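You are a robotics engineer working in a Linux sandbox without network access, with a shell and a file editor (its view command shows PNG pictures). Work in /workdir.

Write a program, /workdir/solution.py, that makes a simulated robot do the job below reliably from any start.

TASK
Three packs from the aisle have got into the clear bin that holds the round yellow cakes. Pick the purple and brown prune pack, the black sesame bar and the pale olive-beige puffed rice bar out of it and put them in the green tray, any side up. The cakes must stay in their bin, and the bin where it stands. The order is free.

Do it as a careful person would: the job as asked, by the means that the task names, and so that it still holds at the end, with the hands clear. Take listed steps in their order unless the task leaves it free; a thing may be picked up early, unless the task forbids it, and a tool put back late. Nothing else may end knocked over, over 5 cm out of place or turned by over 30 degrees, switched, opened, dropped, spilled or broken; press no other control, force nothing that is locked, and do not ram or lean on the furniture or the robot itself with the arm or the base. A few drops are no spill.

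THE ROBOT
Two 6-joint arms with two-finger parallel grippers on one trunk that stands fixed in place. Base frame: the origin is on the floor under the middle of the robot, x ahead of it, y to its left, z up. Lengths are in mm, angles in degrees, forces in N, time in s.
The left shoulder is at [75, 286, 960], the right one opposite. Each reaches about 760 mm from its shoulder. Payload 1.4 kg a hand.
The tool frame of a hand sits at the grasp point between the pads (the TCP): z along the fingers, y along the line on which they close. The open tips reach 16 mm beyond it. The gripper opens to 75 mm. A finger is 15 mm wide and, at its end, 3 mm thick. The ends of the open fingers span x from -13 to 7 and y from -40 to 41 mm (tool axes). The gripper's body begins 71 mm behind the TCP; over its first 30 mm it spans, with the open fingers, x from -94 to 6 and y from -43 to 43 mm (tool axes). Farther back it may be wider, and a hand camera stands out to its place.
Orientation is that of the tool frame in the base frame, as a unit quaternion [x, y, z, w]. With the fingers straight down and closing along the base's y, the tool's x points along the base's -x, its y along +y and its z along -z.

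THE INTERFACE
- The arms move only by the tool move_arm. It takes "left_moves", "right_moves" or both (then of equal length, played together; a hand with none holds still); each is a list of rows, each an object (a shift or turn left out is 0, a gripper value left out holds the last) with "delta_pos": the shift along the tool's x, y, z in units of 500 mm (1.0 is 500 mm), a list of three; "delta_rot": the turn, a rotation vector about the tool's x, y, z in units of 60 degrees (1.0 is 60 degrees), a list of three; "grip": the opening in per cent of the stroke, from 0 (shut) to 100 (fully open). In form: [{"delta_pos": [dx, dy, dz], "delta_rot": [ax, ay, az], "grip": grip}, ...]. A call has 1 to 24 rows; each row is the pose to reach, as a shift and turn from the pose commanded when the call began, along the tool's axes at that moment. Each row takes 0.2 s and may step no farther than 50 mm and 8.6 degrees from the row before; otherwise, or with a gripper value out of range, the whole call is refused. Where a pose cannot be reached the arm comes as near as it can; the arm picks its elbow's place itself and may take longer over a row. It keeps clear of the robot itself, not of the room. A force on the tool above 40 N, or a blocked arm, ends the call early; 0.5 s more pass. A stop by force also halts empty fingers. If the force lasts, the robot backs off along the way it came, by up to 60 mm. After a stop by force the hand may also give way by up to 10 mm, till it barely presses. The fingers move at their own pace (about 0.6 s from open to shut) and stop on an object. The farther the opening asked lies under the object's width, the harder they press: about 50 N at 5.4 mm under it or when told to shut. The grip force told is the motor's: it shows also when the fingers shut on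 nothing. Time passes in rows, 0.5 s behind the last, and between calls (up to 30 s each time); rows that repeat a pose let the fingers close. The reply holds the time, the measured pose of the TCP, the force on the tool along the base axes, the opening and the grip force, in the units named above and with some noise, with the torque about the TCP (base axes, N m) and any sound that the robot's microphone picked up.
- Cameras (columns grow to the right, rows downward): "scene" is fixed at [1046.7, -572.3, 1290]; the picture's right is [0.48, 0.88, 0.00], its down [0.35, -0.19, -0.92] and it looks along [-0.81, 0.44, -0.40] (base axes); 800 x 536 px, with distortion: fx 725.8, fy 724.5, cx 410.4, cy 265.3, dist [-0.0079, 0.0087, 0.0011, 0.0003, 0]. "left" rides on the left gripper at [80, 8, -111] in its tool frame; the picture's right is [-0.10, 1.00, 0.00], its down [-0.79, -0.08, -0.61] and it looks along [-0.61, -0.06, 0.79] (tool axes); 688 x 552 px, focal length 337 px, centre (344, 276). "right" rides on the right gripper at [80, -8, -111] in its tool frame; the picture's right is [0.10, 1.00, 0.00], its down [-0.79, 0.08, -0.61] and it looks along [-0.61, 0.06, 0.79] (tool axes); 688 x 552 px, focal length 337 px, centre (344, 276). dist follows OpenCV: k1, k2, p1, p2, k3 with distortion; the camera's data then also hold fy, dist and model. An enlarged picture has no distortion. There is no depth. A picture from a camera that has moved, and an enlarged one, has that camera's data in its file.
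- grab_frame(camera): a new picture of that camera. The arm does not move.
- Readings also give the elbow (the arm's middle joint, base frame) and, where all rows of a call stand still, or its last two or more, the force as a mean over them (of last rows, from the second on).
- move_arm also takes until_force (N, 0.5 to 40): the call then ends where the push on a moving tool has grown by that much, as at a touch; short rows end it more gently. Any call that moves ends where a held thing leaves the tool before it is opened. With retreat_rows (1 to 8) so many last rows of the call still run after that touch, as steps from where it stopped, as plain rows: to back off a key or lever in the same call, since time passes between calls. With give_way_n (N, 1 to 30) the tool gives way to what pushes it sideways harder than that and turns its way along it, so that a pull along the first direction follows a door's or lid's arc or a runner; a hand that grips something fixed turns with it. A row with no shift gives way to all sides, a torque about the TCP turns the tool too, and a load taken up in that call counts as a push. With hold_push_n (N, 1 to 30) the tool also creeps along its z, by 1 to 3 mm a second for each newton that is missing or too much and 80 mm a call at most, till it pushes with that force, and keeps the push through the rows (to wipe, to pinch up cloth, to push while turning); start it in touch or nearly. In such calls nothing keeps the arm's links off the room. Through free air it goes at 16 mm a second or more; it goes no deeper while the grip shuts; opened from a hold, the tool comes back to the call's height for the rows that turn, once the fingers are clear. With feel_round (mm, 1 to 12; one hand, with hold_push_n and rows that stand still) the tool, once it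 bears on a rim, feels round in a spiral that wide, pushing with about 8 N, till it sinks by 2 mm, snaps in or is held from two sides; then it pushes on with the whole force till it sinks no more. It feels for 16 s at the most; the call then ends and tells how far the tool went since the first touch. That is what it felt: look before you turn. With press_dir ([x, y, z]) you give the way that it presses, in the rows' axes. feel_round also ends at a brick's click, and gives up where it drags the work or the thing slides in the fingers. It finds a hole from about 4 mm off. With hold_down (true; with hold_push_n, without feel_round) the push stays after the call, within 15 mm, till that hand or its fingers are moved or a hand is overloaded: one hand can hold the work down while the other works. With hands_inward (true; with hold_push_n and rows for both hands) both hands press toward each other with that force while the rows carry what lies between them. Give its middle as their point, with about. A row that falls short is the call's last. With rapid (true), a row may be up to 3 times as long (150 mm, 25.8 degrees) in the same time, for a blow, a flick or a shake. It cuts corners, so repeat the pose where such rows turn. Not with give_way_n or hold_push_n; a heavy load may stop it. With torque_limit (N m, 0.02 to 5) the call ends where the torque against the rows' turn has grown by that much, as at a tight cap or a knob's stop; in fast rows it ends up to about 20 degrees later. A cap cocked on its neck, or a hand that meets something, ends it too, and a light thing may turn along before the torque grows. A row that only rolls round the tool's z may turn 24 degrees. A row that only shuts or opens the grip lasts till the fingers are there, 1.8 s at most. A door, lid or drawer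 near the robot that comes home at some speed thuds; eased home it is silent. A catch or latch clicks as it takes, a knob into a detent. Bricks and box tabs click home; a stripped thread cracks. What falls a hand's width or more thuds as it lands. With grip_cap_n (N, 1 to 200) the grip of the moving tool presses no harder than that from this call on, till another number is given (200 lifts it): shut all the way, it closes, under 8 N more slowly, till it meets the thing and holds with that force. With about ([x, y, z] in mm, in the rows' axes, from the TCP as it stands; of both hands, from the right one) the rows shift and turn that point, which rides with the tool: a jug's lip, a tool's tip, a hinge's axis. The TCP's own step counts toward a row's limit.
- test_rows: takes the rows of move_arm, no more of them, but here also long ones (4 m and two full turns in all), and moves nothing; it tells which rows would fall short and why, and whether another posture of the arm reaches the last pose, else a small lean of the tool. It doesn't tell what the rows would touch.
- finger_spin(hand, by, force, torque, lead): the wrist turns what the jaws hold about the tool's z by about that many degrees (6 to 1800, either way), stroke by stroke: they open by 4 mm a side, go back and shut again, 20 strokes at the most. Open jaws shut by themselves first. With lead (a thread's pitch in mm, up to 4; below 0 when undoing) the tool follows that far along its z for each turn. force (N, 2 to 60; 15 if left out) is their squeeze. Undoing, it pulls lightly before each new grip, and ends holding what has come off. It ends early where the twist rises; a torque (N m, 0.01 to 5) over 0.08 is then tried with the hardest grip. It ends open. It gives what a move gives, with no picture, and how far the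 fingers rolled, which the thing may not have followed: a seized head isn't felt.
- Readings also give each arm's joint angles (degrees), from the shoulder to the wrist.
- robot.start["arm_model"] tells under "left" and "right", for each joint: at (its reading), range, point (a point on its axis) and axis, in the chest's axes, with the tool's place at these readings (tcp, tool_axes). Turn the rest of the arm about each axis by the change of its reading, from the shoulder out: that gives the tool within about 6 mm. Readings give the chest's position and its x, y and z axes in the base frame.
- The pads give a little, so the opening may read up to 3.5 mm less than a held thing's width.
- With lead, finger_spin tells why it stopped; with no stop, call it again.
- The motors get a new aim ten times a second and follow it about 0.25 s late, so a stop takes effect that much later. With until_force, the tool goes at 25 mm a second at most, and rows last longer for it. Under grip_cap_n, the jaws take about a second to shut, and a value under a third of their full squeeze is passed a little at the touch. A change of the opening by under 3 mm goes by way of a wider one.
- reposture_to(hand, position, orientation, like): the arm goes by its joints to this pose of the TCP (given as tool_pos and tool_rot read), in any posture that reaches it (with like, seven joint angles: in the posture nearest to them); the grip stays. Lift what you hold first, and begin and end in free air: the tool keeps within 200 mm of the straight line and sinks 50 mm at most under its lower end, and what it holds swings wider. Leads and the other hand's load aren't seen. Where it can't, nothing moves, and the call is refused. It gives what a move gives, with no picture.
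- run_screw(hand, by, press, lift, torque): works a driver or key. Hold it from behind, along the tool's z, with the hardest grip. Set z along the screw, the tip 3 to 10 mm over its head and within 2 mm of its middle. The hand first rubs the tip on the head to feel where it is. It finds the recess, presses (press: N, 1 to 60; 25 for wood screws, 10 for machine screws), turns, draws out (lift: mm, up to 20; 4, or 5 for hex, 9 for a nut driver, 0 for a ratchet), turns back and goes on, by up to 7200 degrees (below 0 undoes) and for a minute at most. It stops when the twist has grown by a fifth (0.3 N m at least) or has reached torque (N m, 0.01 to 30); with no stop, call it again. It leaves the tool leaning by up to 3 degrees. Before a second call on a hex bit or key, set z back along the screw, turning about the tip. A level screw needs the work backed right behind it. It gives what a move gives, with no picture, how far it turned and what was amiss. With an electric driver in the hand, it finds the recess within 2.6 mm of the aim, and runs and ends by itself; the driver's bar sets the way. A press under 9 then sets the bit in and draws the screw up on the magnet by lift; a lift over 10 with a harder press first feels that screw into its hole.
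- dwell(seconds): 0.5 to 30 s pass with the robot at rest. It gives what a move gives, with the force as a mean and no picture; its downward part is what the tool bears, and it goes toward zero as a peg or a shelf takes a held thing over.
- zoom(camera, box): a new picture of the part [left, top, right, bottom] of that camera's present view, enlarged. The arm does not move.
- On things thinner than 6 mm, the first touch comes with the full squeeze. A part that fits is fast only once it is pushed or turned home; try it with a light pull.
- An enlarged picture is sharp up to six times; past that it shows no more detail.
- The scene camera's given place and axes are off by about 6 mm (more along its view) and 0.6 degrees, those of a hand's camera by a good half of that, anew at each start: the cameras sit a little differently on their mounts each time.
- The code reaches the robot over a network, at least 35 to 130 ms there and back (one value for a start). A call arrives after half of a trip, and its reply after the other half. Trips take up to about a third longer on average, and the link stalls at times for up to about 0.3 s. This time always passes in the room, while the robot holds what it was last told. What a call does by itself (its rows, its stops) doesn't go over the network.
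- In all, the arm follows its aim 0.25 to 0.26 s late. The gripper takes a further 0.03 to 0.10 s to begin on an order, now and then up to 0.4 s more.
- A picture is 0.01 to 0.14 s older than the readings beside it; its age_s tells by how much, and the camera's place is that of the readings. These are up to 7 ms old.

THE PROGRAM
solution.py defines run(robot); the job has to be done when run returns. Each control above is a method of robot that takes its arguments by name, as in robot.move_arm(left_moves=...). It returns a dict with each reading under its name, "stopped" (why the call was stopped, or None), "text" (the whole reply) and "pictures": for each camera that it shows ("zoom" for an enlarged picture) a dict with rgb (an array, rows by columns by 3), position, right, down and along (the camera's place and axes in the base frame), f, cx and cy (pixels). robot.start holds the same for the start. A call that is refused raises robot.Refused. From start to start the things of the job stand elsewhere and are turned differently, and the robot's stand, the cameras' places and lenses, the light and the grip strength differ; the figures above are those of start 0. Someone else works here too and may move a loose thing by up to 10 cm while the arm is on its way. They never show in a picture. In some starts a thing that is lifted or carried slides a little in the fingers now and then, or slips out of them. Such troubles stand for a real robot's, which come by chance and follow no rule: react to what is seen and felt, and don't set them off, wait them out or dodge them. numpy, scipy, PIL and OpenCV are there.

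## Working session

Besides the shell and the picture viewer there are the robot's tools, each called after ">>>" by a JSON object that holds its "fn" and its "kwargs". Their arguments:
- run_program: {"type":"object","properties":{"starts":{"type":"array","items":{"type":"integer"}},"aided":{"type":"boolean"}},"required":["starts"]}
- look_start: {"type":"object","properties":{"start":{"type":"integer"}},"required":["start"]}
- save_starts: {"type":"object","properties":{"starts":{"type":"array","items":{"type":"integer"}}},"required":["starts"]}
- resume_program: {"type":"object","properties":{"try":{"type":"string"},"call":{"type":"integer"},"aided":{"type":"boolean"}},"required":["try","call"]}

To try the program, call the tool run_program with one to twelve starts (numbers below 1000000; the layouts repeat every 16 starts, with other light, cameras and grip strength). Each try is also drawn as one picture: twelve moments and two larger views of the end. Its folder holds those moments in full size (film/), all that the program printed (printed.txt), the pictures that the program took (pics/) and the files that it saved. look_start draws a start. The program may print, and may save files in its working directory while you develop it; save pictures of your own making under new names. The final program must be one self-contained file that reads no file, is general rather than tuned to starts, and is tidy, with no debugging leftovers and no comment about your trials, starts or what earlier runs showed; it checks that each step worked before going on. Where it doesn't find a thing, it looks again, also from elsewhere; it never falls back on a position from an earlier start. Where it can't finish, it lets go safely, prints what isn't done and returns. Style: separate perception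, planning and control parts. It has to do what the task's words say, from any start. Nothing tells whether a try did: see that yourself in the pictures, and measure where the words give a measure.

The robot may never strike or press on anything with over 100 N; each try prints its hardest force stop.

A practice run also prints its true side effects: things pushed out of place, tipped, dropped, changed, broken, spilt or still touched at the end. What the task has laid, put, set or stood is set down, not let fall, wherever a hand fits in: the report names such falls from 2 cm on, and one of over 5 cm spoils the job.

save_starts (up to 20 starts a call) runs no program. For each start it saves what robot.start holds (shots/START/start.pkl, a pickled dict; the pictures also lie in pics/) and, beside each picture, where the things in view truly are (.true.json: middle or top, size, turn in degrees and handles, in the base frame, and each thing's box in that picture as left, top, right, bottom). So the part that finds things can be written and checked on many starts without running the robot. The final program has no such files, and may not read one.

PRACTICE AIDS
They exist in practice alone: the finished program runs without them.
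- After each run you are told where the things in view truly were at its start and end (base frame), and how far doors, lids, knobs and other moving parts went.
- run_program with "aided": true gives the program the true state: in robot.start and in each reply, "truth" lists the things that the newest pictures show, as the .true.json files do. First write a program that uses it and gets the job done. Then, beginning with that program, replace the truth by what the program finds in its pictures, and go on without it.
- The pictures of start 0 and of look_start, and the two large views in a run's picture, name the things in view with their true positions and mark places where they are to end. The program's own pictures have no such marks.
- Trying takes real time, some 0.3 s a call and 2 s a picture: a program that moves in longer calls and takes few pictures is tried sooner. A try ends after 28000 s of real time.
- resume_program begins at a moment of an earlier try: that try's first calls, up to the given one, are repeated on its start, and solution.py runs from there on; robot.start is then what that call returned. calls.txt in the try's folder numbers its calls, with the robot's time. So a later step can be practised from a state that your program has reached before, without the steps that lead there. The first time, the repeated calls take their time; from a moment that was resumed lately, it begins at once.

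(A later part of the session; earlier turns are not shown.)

```bash
cd /workdir && ls -la . src dev && cat src/a_head.py
```

```text
.:
total 56
drwxr-xr-x  8 agent agent  4096 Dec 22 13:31 .
drwxr-xr-x 22 root  root   4096 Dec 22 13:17 ..
drwxr-xr-x  2 agent agent  4096 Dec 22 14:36 dev
drwxr-xr-x  2 agent agent  4096 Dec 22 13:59 pics
drwxr-xr-x 22 agent agent  4096 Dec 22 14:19 runs
drwxr-xr-x 18 agent agent  4096 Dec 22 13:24 shots
-rw-r--r--  1 agent agent 22449 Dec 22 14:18 solution.py
drwxr-xr-x  2 agent agent  4096 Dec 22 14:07 src
drwxr-xr-x  3 agent agent  4096 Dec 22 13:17 start0

dev:
total 608
drwxr-xr-x 2 agent agent   4096 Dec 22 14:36 .
drwxr-xr-x 8 agent agent   4096 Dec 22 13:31 ..
-rw-r--r-- 1 agent agent   5471 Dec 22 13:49 aided1.py
-rw-r--r-- 1 agent agent   4286 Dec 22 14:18 aided2.py
-rw-r--r-- 1 agent agent   1521 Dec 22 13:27 armx.py
-rw-r--r-- 1 agent agent   4078 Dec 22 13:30 ba.py
-rw-r--r-- 1 agent agent 531798 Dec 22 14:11 calib.pkl
-rw-r--r-- 1 agent agent   1860 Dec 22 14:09 calib.py
-rw-r--r-- 1 agent agent   2197 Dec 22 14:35 common.py
-rw-r--r-- 1 agent agent    317 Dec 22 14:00 data.py
-rw-r--r-- 1 agent agent   1277 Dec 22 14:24 evalh.py
-rw-r--r-- 1 agent agent    781 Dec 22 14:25 evalh2.py
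-rw-r--r-- 1 agent agent   1884 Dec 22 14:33 evalp.py
-rw-r--r-- 1 agent agent   1633 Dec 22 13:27 explore1.py
-rw-r--r-- 1 agent agent   1621 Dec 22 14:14 jfit.pkl
-rw-r--r-- 1 agent agent   1753 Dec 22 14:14 jfit.py
-rw-r--r-- 1 agent agent   1640 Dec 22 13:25 kin.py
-rw-r--r-- 1 agent agent    822 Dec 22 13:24 mont.py
-rw-r--r-- 1 agent agent    997 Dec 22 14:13 mount.pkl
-rw-r--r-- 1 agent agent   1253 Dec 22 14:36 plansim.py
-rw-r--r-- 1 agent agent    378 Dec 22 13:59 showlog.py

src:
total 64
drwxr-xr-x 2 agent agent  4096 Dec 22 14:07 .
drwxr-xr-x 8 agent agent  4096 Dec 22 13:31 ..
-rw-r--r-- 1 agent agent  6320 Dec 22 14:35 a_head.py
-rw-r--r-- 1 agent agent 27027 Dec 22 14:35 b_see.py
-rw-r--r-- 1 agent agent  4836 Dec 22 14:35 c_kin.py
-rw-r--r-- 1 agent agent 10136 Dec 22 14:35 d_plan.py
"""Move the three stray packs out of the cake bin and set them down in the green tray.

Lengths are in mm and angles in degrees.  A pose is a 4 x 4 matrix in the base frame.
"""
from dataclasses import dataclass, field, replace

import cv2
import numpy as np
from scipy.spatial import ConvexHull, KDTree
from scipy.spatial.transform import Rotation

# ======================================================================================
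# The things of the job
# ======================================================================================

PRUNE, SESAME, RICE = "prune pack", "sesame bar", "puffed rice bar"
CAKE, TRAY, BIN = "cake", "tray", "bin"
PACKS = (RICE, SESAME, PRUNE)
SIZE = {PRUNE: (104, 56, 22), SESAME: (104, 52, 21), RICE: (104, 58, 28),
        CAKE: (96, 74, 30), TRAY: (210, 190, 30), BIN: (320, 220, 125)}
TRAY_TAPER, TRAY_CORNER = 2.0, 10.0
WALL = 3.0                          # thickness of the walls of the bin and the tray
COUNTER_Z = 800.0
FLOOR_Z = COUNTER_Z + 3.5           # inside the bin and the tray
RIM_Z = COUNTER_Z + SIZE[BIN][2]
FRONT_RIM_Z = COUNTER_Z + 88        # the bin's front wall is lower than the others

STROKE = 75.0                       # full opening of a gripper
TIP = 16.0                          # how far the fingertips reach beyond the TCP


# ======================================================================================
# Geometry
# ======================================================================================

def turn(vector):
    """Rotation matrices from rotation vectors in degrees."""
    vector = np.asarray(vector, float)
    flat = Rotation.from_rotvec(vector.reshape(-1, 3), degrees=True).as_matrix()
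    return flat.reshape(vector.shape + (3,))


def turn_vector(matrix):
    return Rotation.from_matrix(matrix).as_rotvec(degrees=True)


def about(axis, angle):
    """Rotation matrices about the axis "x", "y" or "z"."""
    return turn(np.multiply.outer(angle, np.eye(3)["xyz".index(axis)]))


def make_pose(axes, position):
    axes, position = np.asarray(axes, float), np.asarray(position, float)
    pose = np.zeros(np.broadcast_shapes(axes.shape[:-2], position.shape[:-1]) + (4, 4))
    pose[..., :3, :3], pose[..., :3, 3], pose[..., 3, 3] = axes, position, 1
    return pose


def shifted(pose, shift):
    return make_pose(pose[..., :3, :3], pose[..., :3, 3] + shift)


def apply(pose, points):
    """Points (n x 3) given in the frame of each pose, in the base frame."""
    return points @ np.swapaxes(pose[..., :3, :3], -1, -2) + pose[..., None, :3, 3]


def between(start, goal, share):
    """The poses at shares of the straight way from one pose to another."""
    share = np.asarray(share, float)[..., None]
    swing = turn_vector(goal[:3, :3] @ start[:3, :3].T)
    return make_pose(turn(share * swing) @ start[:3, :3], start[:3, 3] + share * (goal - start)[:3, 3])


def angle_between(first, second):
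    trace = (first[..., :3, :3] * second[..., :3, :3]).sum((-1, -2))
    return np.degrees(np.arccos(np.clip((trace - 1) / 2, -1, 1)))


def level_distance(first, second):
    return np.linalg.norm(first[..., :2, 3] - second[..., :2, 3], axis=-1)


def tool_axes(heading, lean=0.0):
    """Fingers down with the camera's side toward heading, and that side raised by lean."""
    return about("z", heading) @ about("x", 180.0) @ about("y", lean)


def grid(*values):
    """Every combination of the values, one in each row."""
    return np.stack(np.meshgrid(*values, indexing="ij"), -1).reshape(-1, len(values)).astype(float)


def flat_poses(xy, height, yaw):
    """Level poses at every one of the places, turned by every one of the angles."""
    positions = np.c_[np.reshape(xy, (-1, 2)), np.full(np.size(xy) // 2, height)]
    return make_pose(about("z", np.ravel(yaw)), positions[:, None]).reshape(-1, 4, 4)


def yaw_of(pose):
    return np.degrees(np.arctan2(pose[..., 1, 0], pose[..., 0, 0]))


def box_distance(over):
    """Signed distance from a box, given how far a point lies beyond each pair of its faces."""
    return np.linalg.norm(np.maximum(over, 0), axis=-1) + np.minimum(over.max(-1), 0)


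def finger_points(opening, side):
    """Points on one finger, in the tool frame."""
    points = []
    for z in np.linspace(TIP, -66, 10):
        heel = np.interp(-z, [-TIP, 0, 20, 40, 56], [-10, -18, -30, -52, -94])
        thickness = np.interp(-z, [-TIP, 11, 48], [3.5, 6.5, 24])
        across = np.linspace(heel, 7, int((7 - heel) // 12) + 2)
        points.append(grid(across, side * (opening / 2 + np.array([0, thickness])), [z]))
    return np.vstack(points)


def palm_points(opening):
    """Points on the gripper's body, in the tool frame."""
    wide = max(opening / 2 + 24, 43)
    return np.vstack([grid(np.linspace(-94, 7, 9), np.linspace(-wide, wide, 10), [-66]),
                      grid([7], [-43, 0, 43], [-59]),
                      grid([-94, -44, 7], [-43, 0, 43], [-86, -101])])


@dataclass
class Thing:
    kind: str
    pose: np.ndarray        # of its middle, with x along its length
    score: float = 1.0      # how well the picture bore it out
    shown: float = 1.0      # the share of it that was in view

    @property
    def xy(self):
        return self.pose[:2, 3]

    @property
    def half(self):
        return np.array(SIZE[self.kind]) / 2

    def local(self, points):
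        return (points - self.pose[:3, 3]) @ self.pose[:3, :3]

    def outside_by(self, points):
        """Signed distance of points from the thing's outline, seen from above."""
        return box_distance(np.abs(self.local(points)[..., :2]) - self.half[:2])

    def holds(self, other):
        return self.outside_by(other.pose[:3, 3]) < 0

    def corners(self):
        return apply(self.pose, grid([-1, 1], [-1, 1], [0]) * self.half)


@dataclass
class Layout:
    """Where the things are, as far as that is known."""
    packs: dict = field(default_factory=dict)           # those that lie somewhere, by kind
    holders: dict = field(default_factory=dict)         # the bin and the tray, by kind
    cakes: list = field(default_factory=list)
    goods: np.ndarray = field(default_factory=lambda: np.zeros((0, 3)))     # places of other wares

    def loose(self, but=None):
        return self.cakes + [pack for kind, pack in self.packs.items() if kind != but]
```

```bash
cd /workdir && sed -n 1,330p src/b_see.py
```

```text
# ======================================================================================
# Perception
# ======================================================================================

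PALE, GREY, BLACK, PURPLE, BROWN, RUST, ORANGE, OLIVE, GREEN, OTHER, HIDDEN = range(11)

# Ranges of hue, saturation and brightness, all reckoned against the colour of the counter.
PALETTE = {GREY: ((-180, 180), (0, 0.17), (0, 9)),
           PALE: ((-180, 180), (0, 0.17), (0.72, 9)),
           BLACK: ((-180, 180), (0, 0.22), (0, 0.53)),
           PURPLE: ((30, 85), (0.15, 9), (0, 1.05)),
           BROWN: ((-58, 20), (0.11, 0.46), (0, 0.9)),
           RUST: ((-48, -10), (0.46, 9), (0, 9)),
           ORANGE: ((-78, -48), (0.42, 9), (0.62, 9)),
           OLIVE: ((-122, -68), (0.12, 0.5), (0.3, 1.02)),
           GREEN: ((-170, -135), (0.2, 9), (0, 1.0))}
KEY_COLOURS = {RICE: [OLIVE], SESAME: [BLACK], PRUNE: [PURPLE, BROWN], CAKE: [ORANGE]}


def grown(mask, size):
    return cv2.dilate(np.uint8(mask), cv2.getStructuringElement(cv2.MORPH_ELLIPSE, (size, size))) > 0


class View:
    """A picture from a hand camera, with every pixel named by its colour."""

    def __init__(self, picture, camera, screens):
        """The screens are clouds of points around whatever hides a part of the picture."""
        self.camera = camera
        self.focus, self.centre = picture["f"], np.array([picture["cx"], picture["cy"]])
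        self.rgb = cv2.GaussianBlur(np.float32(picture["rgb"]), (0, 0), 1.2) + 4
        hidden = np.zeros(self.rgb.shape[:2], np.uint8)
        for points in screens:
            cv2.fillConvexPoly(hidden, cv2.convexHull(self.pixels(points).astype(np.int32)), 1)
        hidden = grown(hidden, 15)
        hidden[[0, -1]] = hidden[:, [0, -1]] = True
        self.unscreened = self.name_colours(hidden)
        self.colours = np.where(hidden, HIDDEN, self.unscreened)

    def name_colours(self, hidden):
        """The grey gripper tells the colour cast, and the counter the brightness."""
        height, width = hidden.shape
        gripper = self.rgb[-height // 7:, width * 2 // 5:width * 3 // 5].mean((0, 1))
        balanced = self.rgb / np.float32(gripper / gripper[1] * [1.03, 1, 0.93])
        shown = balanced[~hidden][::7]
        neutral = shown[shown.max(1) < 1.13 * shown.min(1)].max(1)
        red, green, blue = cv2.split(balanced)
        chroma = np.log(red / green) + 1j * np.log(blue / green)
        brightness = np.maximum.reduce([red, green, blue]) / max(np.percentile(np.r_[neutral, 0], 80), 130)
        measures = np.angle(chroma, deg=True), np.abs(chroma), brightness
        colours = np.full(hidden.shape, OTHER, np.uint8)
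        for colour, ranges in PALETTE.items():
            fits = [(low <= measure) & (measure <= high) for measure, (low, high) in zip(measures, ranges)]
            colours[np.all(fits, 0)] = colour
        return colours

    def pixels(self, points):
        seen = (points - self.camera[:3, 3]) @ self.camera[:3, :3]
        return self.centre + self.focus * seen[..., :2] / np.maximum(seen[..., 2:], 1)

    def rays(self, pixels):
        return np.c_[(pixels - self.centre) / self.focus, np.ones(len(pixels))] @ self.camera[:3, :3].T

    def places(self, pixels, height):
        """Where the rays of the pixels come down to a height."""
        rays = self.rays(pixels)
        return self.camera[:3, 3] + rays * (height - self.camera[2, 3]) / np.minimum(rays[:, 2:], -0.01)

    def slant(self, points):
        """How far from straight down the points are seen."""
        away = points - self.camera[:3, 3]
        return np.degrees(np.arctan2(np.linalg.norm(away[..., :2], axis=-1), -away[..., 2]))

    @staticmethod
    def sample(image, pixels):
        column, row = np.moveaxis(np.rint(pixels).astype(int), -1, 0)
        return image[row.clip(0, image.shape[0] - 1), column.clip(0, image.shape[1] - 1)]

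    def colours_at(self, points):
        return self.sample(self.colours, self.pixels(points))

    def places_of(self, colours, height, spacing, blur=7):
        """A lattice of the places at a height that lie on or beside a patch of the colours."""
        patch = cv2.blur(np.float32(np.isin(self.colours, colours)), (blur, blur))[::3, ::3] > 0.6
        places = self.places(np.argwhere(patch)[:, ::-1] * 3, height)
        cells = np.unique(np.rint(places[self.slant(places) < 58, :2] / spacing), axis=0)
        return np.unique((cells[:, None] + grid([-1, 0, 1], [-1, 0, 1])).reshape(-1, 2), axis=0) * spacing

    def edges(self, blur):
        """Faint and strong edges alike, as complex numbers that hold twice their direction."""
        light, shown = np.log(self.rgb.mean(-1)), self.colours != HIDDEN
        slope = (cv2.Sobel(light, -1, 1, 0) + 1j * cv2.Sobel(light, -1, 0, 1)) / 8
        edges = -slope ** 2 / (np.abs(slope) ** 2 + 0.006 ** 2) * shown
        real, imaginary = (cv2.GaussianBlur(part, (0, 0), blur) for part in (edges.real, edges.imag))
        return (real + 1j * imaginary) * shown


class HandCamera:
    """Turns pictures into views, and learns from the fingertips how it sits on its mount."""

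    def __init__(self, picture, tool):
        self.mount = np.linalg.inv(tool) @ self.given_pose(picture)
        self.offsets = []

    @staticmethod
    def given_pose(picture):
        axes = Rotation.from_matrix(np.transpose([picture["right"], picture["down"], picture["along"]]))
        return make_pose(axes.as_matrix(), picture["position"])

    def tool_reading(self, picture):
        return self.given_pose(picture) @ np.linalg.inv(self.mount)

    def view(self, picture, tool, opening, load=None):
        """The load is a cloud of points around what the hand holds, in the tool frame."""
        screens = [finger_points(opening, -1), finger_points(opening, 1), palm_points(opening)]
        screens += [] if load is None else [load]
        view = View(picture, tool @ self.seat(), [apply(tool, points) for points in screens])
        if load is None and opening > 60:
            self.sight_fingertips(view, tool, opening)
            view.camera = tool @ self.seat()
        return view

    def seat(self):
        return shifted(self.mount, np.median(self.offsets, axis=0) if self.offsets else 0)

    def sight_fingertips(self, view, tool, opening):
        tips = grid([6], [-opening / 2 - 1.6, opening / 2 + 1.6], [TIP])
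        pixels = [self.apex(view, *pixel) for pixel in np.rint(view.pixels(apply(tool, tips))).astype(int)]
        if None in pixels:
            return
        rays = view.rays(np.array(pixels)) @ tool[:3, :3]
        across = np.vstack([np.cross(np.eye(3), ray) for ray in rays])
        wanted = np.cross(rays, tips - self.mount[:3, 3]).ravel()
        offset = np.linalg.lstsq(across, wanted, rcond=None)[0]
        if np.linalg.norm(across @ offset - wanted) < 1 and np.linalg.norm(offset) < 15:
            self.offsets.append(offset)

    @staticmethod
    def apex(view, column, row, reach=26):
        """The pixel at the point of the finger near this one, if the point stands out clearly."""
        dark = view.unscreened[row - reach:row + 2 * reach, column - reach:column + reach] == BLACK
        _, patches = cv2.connectedComponents(np.uint8(dark))
        finger = dark & (patches == np.bincount(patches[-1][dark[-1]], minlength=1).argmax())
        widths = finger.sum(1)
        top = np.argmax(widths >= 2)
        if not (0 < top < 2 * reach and 4 <= widths[top + 3] <= 11 and 10 <= widths[top + 14] <= 22):
            return None
        return column - reach + np.flatnonzero(finger[top + 2]).mean(), row - reach + top - 0.5


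def refine(rate, poses, spread, rounds, keep, brood):
    """The best pose and its rating, bred from the given poses by ever smaller random changes.

    The spread gives the first changes: three shifts and three turns, along a pose's own axes.
    """
    chance, ratings = np.random.default_rng(0), rate(poses)
    for shrink in np.geomspace(1, 0.15, rounds):
        best = np.argsort(-ratings)[:keep]
        changes = chance.normal(size=(brood, 6)) * chance.choice([0.2, 1], (brood, 6)) * spread * shrink
        young = poses[np.resize(best, brood)] @ make_pose(turn(changes[:, 3:]), changes[:, :3])
        poses, ratings = np.concatenate([poses[best], young]), np.r_[ratings[best], rate(young)]
    return poses[ratings.argmax()], ratings.max()


def clusters(poses, ratings, count, radius):
    """Groups of the best rated poses, each around another place."""
    groups = []
    while len(poses) and len(groups) < count:
        near = np.linalg.norm(poses[:, :2, 3] - poses[ratings.argmax(), :2, 3], axis=1) < radius
        groups.append(poses[near][np.argsort(-ratings[near])[:20]])
        poses, ratings = poses[~near], ratings[~near]
    return groups


class Stencil:
    """Points on and around a pack, each with what every colour there says for or against it."""

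    def __init__(self, kind, spacing):
        half = np.array(SIZE[kind][:2]) / 2
        steps = (np.arange(spacing / 2, size + 12, spacing) for size in half)
        self.points = grid(*(np.r_[-step, step] for step in steps), [0])
        x, y = self.points[:, :2].T
        self.body = (np.abs(x) < half[0]) & (np.abs(y) < half[1])
        self.votes = np.zeros((len(x), HIDDEN + 1))
        self.votes[self.body, :HIDDEN] = np.where(np.abs(y[self.body, None]) < 14, -0.7, -0.35)
        for zone, votes in self.zones(kind, x, y):
            for colour, vote in votes.items():
                self.votes[zone, colour] = vote
        central = 1.2 - 0.15 * (x / half[0]) ** 2 - 0.45 * (y / half[1]) ** 2
        self.votes *= np.where(self.body, central, 1)[:, None] / self.body.sum()

        side, along, out = grid([-1, 1], np.linspace(-40, 40, 7), half[1] + [8, 16]).T
        self.flanks = np.c_[along, side * out, 0 * side]
        self.ground = np.zeros(HIDDEN + 1)
        self.ground[[PALE, GREEN]] = 1
        self.ground[[OLIVE, PURPLE, ORANGE]] = 0.5
        self.ground[[BROWN, GREY, HIDDEN]] = 0.17
        self.ground[KEY_COLOURS[kind]] = 0

    def zones(self, kind, x, y):
        body, around = self.body, ~self.body
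        if kind == RICE:
            label = (np.abs(x) < 27) & (np.abs(y) < 17)
            return [(body, {OLIVE: 1, GREY: -0.3}), (label, {PALE: 0.5, GREY: 0.5, OTHER: 0.3}),
                    (around, {OLIVE: -0.7})]
        if kind == SESAME:
            lettering = (np.abs(x) < 42) & (np.abs(y) < 20)
            return [(body, {BLACK: 1, GREY: 0}), (lettering, {GREY: 0.7, PALE: 0.3, OTHER: 0}),
                    (around, {BLACK: -1, OTHER: -0.5})]
        if kind == PRUNE:
            return [(body, {PURPLE: 0.5, BROWN: 0.7, RUST: 0, GREY: -0.1, BLACK: -0.2, OTHER: -0.2}),
                    (body & (x > 12), {PURPLE: 1.6, BROWN: 0.2}),
                    (around, {PURPLE: -1, BROWN: -0.5, OTHER: -0.5})]
        return [(body, dict.fromkeys((PALE, GREY, BROWN, RUST, OTHER), 0)),
                (np.hypot(x, y) < 29, {ORANGE: 1.8, PALE: -0.5, GREY: -0.5, OTHER: -0.5}),
                (body & (np.abs(x) > 30), {RUST: 1.2, BROWN: 0.8}), (around, {ORANGE: -1, OTHER: -0.5})]

    def rate(self, view, poses):
        colours = view.colours_at(apply(poses, self.points))
        return self.votes[np.arange(len(self.points)), colours].sum(-1)

    def lies_free(self, view, poses):
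        """From 0 to 1: how surely counter or tray shows on both sides, not the floor or a heap."""
        ground = self.ground[view.colours_at(apply(poses, self.flanks))]
        return np.minimum(ground.reshape(ground.shape[:-1] + (2, -1)).mean(-1).min(-1) / 0.3, 1)

    def shown(self, view, poses):
        return (view.colours_at(apply(poses, self.points[self.body])) != HIDDEN).mean(-1)


def find_packs(view, kind, possible, last=None):
    """Whatever looks like a lying pack of that kind, the best first.

    possible tells of poses whether the pack could lie there; last is where it lay before.
    """
    rough, fine = Stencil(kind, 10), Stencil(kind, 2.5)
    height = FLOOR_Z + SIZE[kind][2] / 2
    seeds = [] if last is None else [last.pose[None]]
    poses = flat_poses(view.places_of(KEY_COLOURS[kind], height, 12), height,
                       np.arange(0, 360 if kind == PRUNE else 180, 20))
    poses = poses[possible(poses)]
    if len(poses):
        ratings = rough.rate(view, poses) + 0.5 * rough.lies_free(view, poses)
        seeds += clusters(poses[ratings > 0.4], ratings[ratings > 0.4], 8 if kind == CAKE else 3, 50)

    found = []
    for seed in seeds:
        pose, rating = refine(lambda trials: fine.rate(view, trials), seed, (6, 6, 0, 0, 0, 9), 8, 4, 32)
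        shown = fine.shown(view, pose)
        expected = kind == CAKE or last is not None and np.linalg.norm(pose[:2, 3] - last.xy) < 30
        trust = 1 if expected else 0.1 + 0.8 * fine.lies_free(view, pose)
        if shown > 0.55 and view.slant(pose[:3, 3]) < 52 and possible(pose[None])[0]:
            found.append(Thing(kind, pose, trust * rating / shown, shown))
    return sorted(found, key=lambda thing: -thing.score * thing.shown ** 0.5)


def find_cakes(view):
    cakes = []
    for cake in find_packs(view, CAKE, lambda poses: np.ones(len(poses), bool)):
        if cake.score > 0.45 and not any(other.holds(cake) for other in cakes):
            cakes.append(cake)
    return cakes


def unlikeliness(poses, kind, last):
    """Squared deviations of poses of the bin or the tray from standing level where it last stood."""
    tilt = np.degrees(np.linalg.norm(poses[:, 2, :2], axis=1))
    total = (tilt / 3.5) ** 2 + ((poses[:, 2, 3] - COUNTER_Z - SIZE[kind][2] / 2) / 12) ** 2
    if last is not None:
        twist = (yaw_of(poses) - yaw_of(last.pose) + 180) % 360 - 180
        change = (np.linalg.norm(poses[:, :2, 3] - last.xy, axis=1) / 20) ** 2 + (twist / 6) ** 2
        total += 3 * np.log1p(change / 3)
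    return total


def tray_outline(view):
    """Rays along the outside of the tray's green, and which of them graze its true edge."""
    green = view.colours == GREEN
    solid = ~grown(~green, 17)
    _, patches = cv2.connectedComponents(np.uint8(grown(~grown(~green, 5), 5)))
    sizes = np.bincount(patches[solid], minlength=1)
    if sizes.max() < 300:
        return None
    green = np.isin(patches, np.flatnonzero(sizes > sizes.max() / 30))
    hull = cv2.fillConvexPoly(np.uint8(green), cv2.convexHull(cv2.findNonZero(np.uint8(green))), 1)
    outline = np.argwhere(green & grown(~green, 3) & grown(hull == 0, 7))[:, ::-1]
    outline = outline[np.random.default_rng(0).permutation(len(outline))[:200]]
    return view.rays(outline), ~view.sample(grown(view.colours == HIDDEN, 9), outline)


def tray_misfit(eye, rays, poses):
    """How far each ray passes outside a tray at each pose."""
    rays, eye = rays @ poses[:, :3, :3], (eye - poses[:, None, :3, 3]) @ poses[:, :3, :3]
    half, misfits = np.array(SIZE[TRAY]) / 2, []
    for height, inset in ((half[2], 0), (-half[2], TRAY_TAPER)):
        places = eye[..., :2] + rays[..., :2] * (height - eye[..., 2:]) / np.minimum(rays[..., 2:], -0.01)
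        misfits.append(box_distance(np.abs(places) - half[:2] + inset + TRAY_CORNER) - TRAY_CORNER)
    return np.minimum(*misfits)


def find_tray(view, last):
    """The tray as it appears from the view's camera pose, with its tilt and height, or None."""
    outline = tray_outline(view)
    if outline is None or outline[1].sum() < 40:
        return None
    rays, true_edge = outline

    def misfits(poses, count=None):
        misfit = tray_misfit(view.camera[:3, 3], rays[:count], poses)
        return np.where(true_edge[:count], np.abs(misfit), np.maximum(misfit, 0))

    def rate(poses, scale=1.5, count=None):
        inside = view.colours_at(apply(poses, grid([-85, 0, 85], [-75, 0, 75], [0])))
        return (-40 * np.log1p((misfits(poses, count) / scale) ** 2).mean(-1)
                - 2 * (inside == PALE).sum(-1) - unlikeliness(poses, TRAY, last))

    height = COUNTER_Z + SIZE[TRAY][2] / 2
    poses = flat_poses(view.places_of([GREEN], height, 16), height, np.arange(0, 180, 9))
    if not len(poses):
        return None
    best = poses[rate(poses, 8, 50).argmax()]
    seeds = flat_poses(best[:2, 3], height, yaw_of(best) + np.arange(0, 360, 90))
    if last is not None:
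        seeds = [last.pose, *seeds[seeds[:, :3, 0] @ last.pose[:3, 0] > -0.1]]
    pose, _ = max((refine(rate, seed[None], (7, 7, 7, 2.5, 2.5, 3), 14, 8, 80) for seed in seeds[:3]),
                  key=lambda result: result[1])
    rim = grid(np.linspace(-1, 1, 9), np.linspace(-1, 1, 9), [1])
    rim = apply(pose, rim[np.abs(rim[:, :2]).max(1) == 1] * SIZE[TRAY] / 2)
    return Thing(TRAY, pose, (misfits(pose[None])[0, true_edge] < 2.5).mean(),
                 (view.colours_at(rim) != HIDDEN).mean())
```

```bash
cd /workdir && sed -n '331,800p' src/b_see.py
```

```text
class BinEdges:
    """The faint marks of the clear bin: its rims are dark lines, and its walls dim the counter."""

    def __init__(self, view, spacing, reach):
        self.view, self.reach = view, reach
        self.light = cv2.GaussianBlur(np.log(view.rgb[..., 0]), (0, 0), reach / 6)
        self.darkest = cv2.erode(self.light, np.ones((reach - 4, reach - 4)))
        self.plain = ~grown(~np.isin(view.colours, (PALE, GREY, BLACK, GREEN)), 9)
        x, y = np.array(SIZE[BIN][:2]) / 2 - WALL / 2
        top, front, inner_x, inner_y = RIM_Z - FLOOR_Z, FRONT_RIM_Z - FLOOR_Z, x - WALL / 2, y - WALL / 2
        lines = [((x, -y, top), (x, y, top))]
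        for side in (-1, 1):
            lines += [((35 - x, side * y, top), (x, side * y, top)),
                      ((-x, side * y, 1), (-x, side * y, front)),
                      ((side * inner_x, -y, 0), (side * inner_x, y, 0)),
                      ((-x, side * inner_y, 0), (x, side * inner_y, 0))]
        chains = [np.linspace(a, b, int(np.linalg.norm(np.subtract(a, b)) / spacing) + 1) for a, b in lines]
        self.points = np.vstack([(chain[:-1] + chain[1:]) / 2 for chain in chains])
        self.ahead = np.vstack([chain[1:] for chain in chains])

    def agreement(self, floors):
        """How well the picture bears out a bin with the middle of its floor at each pose."""
        view = self.view
        here, ahead, above = (view.pixels(apply(floors, points))
                              for points in (self.points, self.ahead, self.points + [0, 0, 5]))
        across = (ahead - here)[..., ::-1] * [1, -1]
        toward_wall = np.sign((across * (above - here)).sum(-1))
        across *= (self.reach * toward_wall / (np.linalg.norm(across, axis=-1) + 1e-9))[..., None]
        bare, dimmed = view.sample(self.light, here - across), view.sample(self.light, here + across)
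        step = view.sample(self.light, here - across / 2) - view.sample(self.light, here + across / 2)
        line = np.maximum(np.minimum(bare, dimmed) - view.sample(self.darkest, here) - 0.012, 0)
        contrast = np.where(self.points[:, 2] == 0, step, line) / 0.05
        return (2 * contrast / (1 + contrast ** 2) * view.sample(self.plain, here)).mean(-1)

    def shown(self, floor):
        return self.view.sample(self.plain, self.view.pixels(apply(floor, self.points))).mean()


def find_bin(view, contents, last):
    """The bin around its contents as it appears from the view's camera pose."""
    rise = make_pose(np.eye(3), [0, 0, (RIM_Z + COUNTER_Z) / 2 - FLOOR_Z])
    corners = np.vstack([thing.corners() for thing in contents])

    def rate(edges, floors):
        local = (corners - floors[:, None, :3, 3]) @ floors[:, :3, :3]
        beyond = (np.abs(local[..., :2]) - np.array(SIZE[BIN][:2]) / 2).reshape(len(floors), -1, 8).max(-1)
        return (edges.agreement(floors) - 0.004 * beyond.clip(0, 25).sum(-1)
                - 0.003 * unlikeliness(floors @ rise, BIN, last))

    rough, fine = BinEdges(view, 22, 11), BinEdges(view, 8, 5)
    if last is None:
        steps = np.arange(-130, 131, 10)
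        floors = flat_poses(contents[0].xy + grid(steps, steps), FLOOR_Z, np.arange(-90, 91, 4))
    else:
        steps = np.arange(-42, 43, 6)
        floors = flat_poses(last.xy + grid(steps, steps), FLOOR_Z, yaw_of(last.pose) + np.arange(-10, 11, 2.5))
    ratings = np.concatenate([rate(rough, part) for part in np.array_split(floors, len(floors) // 2000 + 1)])
    results = []
    for seed in clusters(floors, ratings, 8 if last is None else 4, 25):
        floor, _ = refine(lambda trials: rate(rough, trials), seed, (8, 8, 12, 5, 5, 2.5), 7, 20, 300)
        results.append(refine(lambda trials: rate(fine, trials), floor[None], (4, 4, 5, 2, 2, 1.2), 9, 8, 90))
    floor, _ = max(results, key=lambda result: result[1])
    return Thing(BIN, floor @ rise, fine.agreement(floor) / max(fine.shown(floor), 0.1), fine.shown(floor))


def levelled(thing):
    """The bin or the tray stood upright on the counter where it was seen."""
    foot = apply(thing.pose, thing.half[None] * [0, 0, -1])[0]
    return replace(thing, pose=flat_poses(foot[:2], COUNTER_Z + thing.half[2], yaw_of(thing.pose))[0])


class Tracker:
    """Keeps the layout up to date from one view to the next.

    An arm is not quite where it reads, and by how much changes with its posture.  So the layout
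    is shifted to where the latest view shows it, which makes it true relative to that hand.
    """

    def __init__(self):
        self.layout = Layout()

    def update(self, view, tool, holder, held):
        """Take in a view of a holder; returns the motion that corrects the hand's height and tilt."""
        if holder == TRAY:
            correction = self.sight_tray(view, tool)
        else:
            correction = self.sight_bin(view, tool)
        if holder in self.layout.holders:
            for kind in PACKS:
                if kind not in held:
                    self.sight_pack(view, kind)
        return correction

    @staticmethod
    def level(view, tool, seen, share):
        """Turn and raise the view by a share of what it takes to make the seen holder stand level."""
        swing = turn(share * turn_vector(levelled(seen).pose[:3, :3] @ seen.pose[:3, :3].T))
        correction = make_pose(swing, tool[:3, 3] - swing @ tool[:3, 3])
        correction[2, 3] += share * (levelled(seen).pose - correction @ seen.pose)[2, 3]
        view.camera = correction @ view.camera
        return correction, levelled(replace(seen, pose=correction @ seen.pose))

    def move_holder(self, holder):
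        """A small shift is the arm's error and moves all; a large one moves only the holder's contents."""
        layout, last = self.layout, self.layout.holders.setdefault(holder.kind, holder)
        motion = holder.pose @ np.linalg.inv(last.pose)
        things = [last] + [thing for thing in layout.loose() if last.holds(thing)]
        if np.linalg.norm(holder.xy - last.xy) < 40 and abs(yaw_of(motion)) < 10:
            things = [*layout.holders.values(), *layout.loose()]
            layout.goods = apply(motion, layout.goods)
        for thing in things:
            thing.pose = motion @ thing.pose

    def sight_tray(self, view, tool):
        layout, last = self.layout, self.layout.holders.get(TRAY)
        seen = find_tray(view, last)
        if seen is None or seen.score < 0.8 or seen.shown < (0.2 if last else 0.4):
            return None
        correction, tray = self.level(view, tool, seen, min(seen.shown / 0.5, 1))
        self.move_holder(tray)
        if not len(layout.goods):
            places = view.places_of([OTHER], COUNTER_Z, 15, blur=21)
            places = np.c_[places, np.full(len(places), COUNTER_Z)]
            layout.goods = places[np.abs(tray.outside_by(places) - 125) < 125]
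        return correction

    def sight_bin(self, view, tool):
        layout, correction = self.layout, np.eye(4)
        cakes, last = find_cakes(view), layout.holders.get(BIN)
        if last is None and not cakes:
            return None
        self.follow_cakes(cakes)
        if view.camera[2, 3] > RIM_Z + 150:
            contents = [thing for thing in layout.loose() if last.holds(thing)] if last else self.company(view, cakes)
            seen = find_bin(view, contents, last)
            if seen.score > 0.45 and seen.shown > 0.3:
                correction, seen = self.level(view, tool, seen, 0.5)
                cakes = find_cakes(view)
                self.follow_cakes(cakes)
                layout.holders[BIN] = replace(seen, pose=between(last.pose, seen.pose, 0.5)) if last else seen
            elif last is None:
                return None
        layout.cakes = cakes + [old for old in layout.cakes if not any(cake.holds(old) for cake in cakes)
                                and Stencil(CAKE, 10).shown(view, old.pose) < 0.9]
        return correction

    def follow_cakes(self, cakes):
        """The cakes show better than the clear walls how the bin has shifted since the last view."""
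        shifts = [new.xy - old.xy for new in cakes for old in self.layout.cakes
                  if new.shown > 0.75 and np.linalg.norm(new.xy - old.xy) < 45]
        if shifts:
            last = self.layout.holders[BIN]
            self.move_holder(replace(last, pose=shifted(last.pose, np.r_[np.median(shifts, axis=0), 0])))

    @staticmethod
    def company(view, cakes):
        """The cakes and the packs that plainly lie near them."""
        def near(poses):
            return np.all([np.linalg.norm(poses[:, :2, 3] - cake.xy, axis=1) < 270 for cake in cakes], 0)

        return cakes + [pack for kind in PACKS for pack in find_packs(view, kind, near)[:1] if pack.score > 0.5]

    def sight_pack(self, view, kind):
        layout, last = self.layout, self.layout.packs.get(kind)
        missed = last is None or (Stencil(kind, 10).shown(view, last.pose) > 0.8
                                  and view.slant(last.pose[:3, 3]) < 40)

        def possible(poses):
            near = True if missed else np.linalg.norm(poses[:, :2, 3] - last.xy, axis=1) < 70
            return near & self.within_bounds(poses[:, :3, 3])

        for pack in find_packs(view, kind, possible, last):
            familiar = last is not None and np.linalg.norm(pack.xy - last.xy) < 30
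            inside = any(holder.holds(pack) for holder in layout.holders.values())
            if pack.score > (0.15 if familiar else 0.25 if inside else 0.35):
                if missed or pack.shown > 0.8 or not familiar:
                    layout.packs[kind] = pack
                return
        if missed:
            layout.packs.pop(kind, None)

    def within_bounds(self, places):
        """Whether a pack could lie at the places: in the bin, in the tray or on the counter between."""
        holders = self.layout.holders
        outside = {kind: holder.outside_by(places) for kind, holder in holders.items()}
        if len(holders) < 2:
            return next(iter(outside.values())) < -12
        faces = ConvexHull(np.vstack([holder.corners()[:, :2] for holder in holders.values()])).equations
        return ((places[:, :2] @ faces[:, :2].T + faces[:, 2]).max(-1) < 30) & (np.abs(outside[BIN]) > 8)
```

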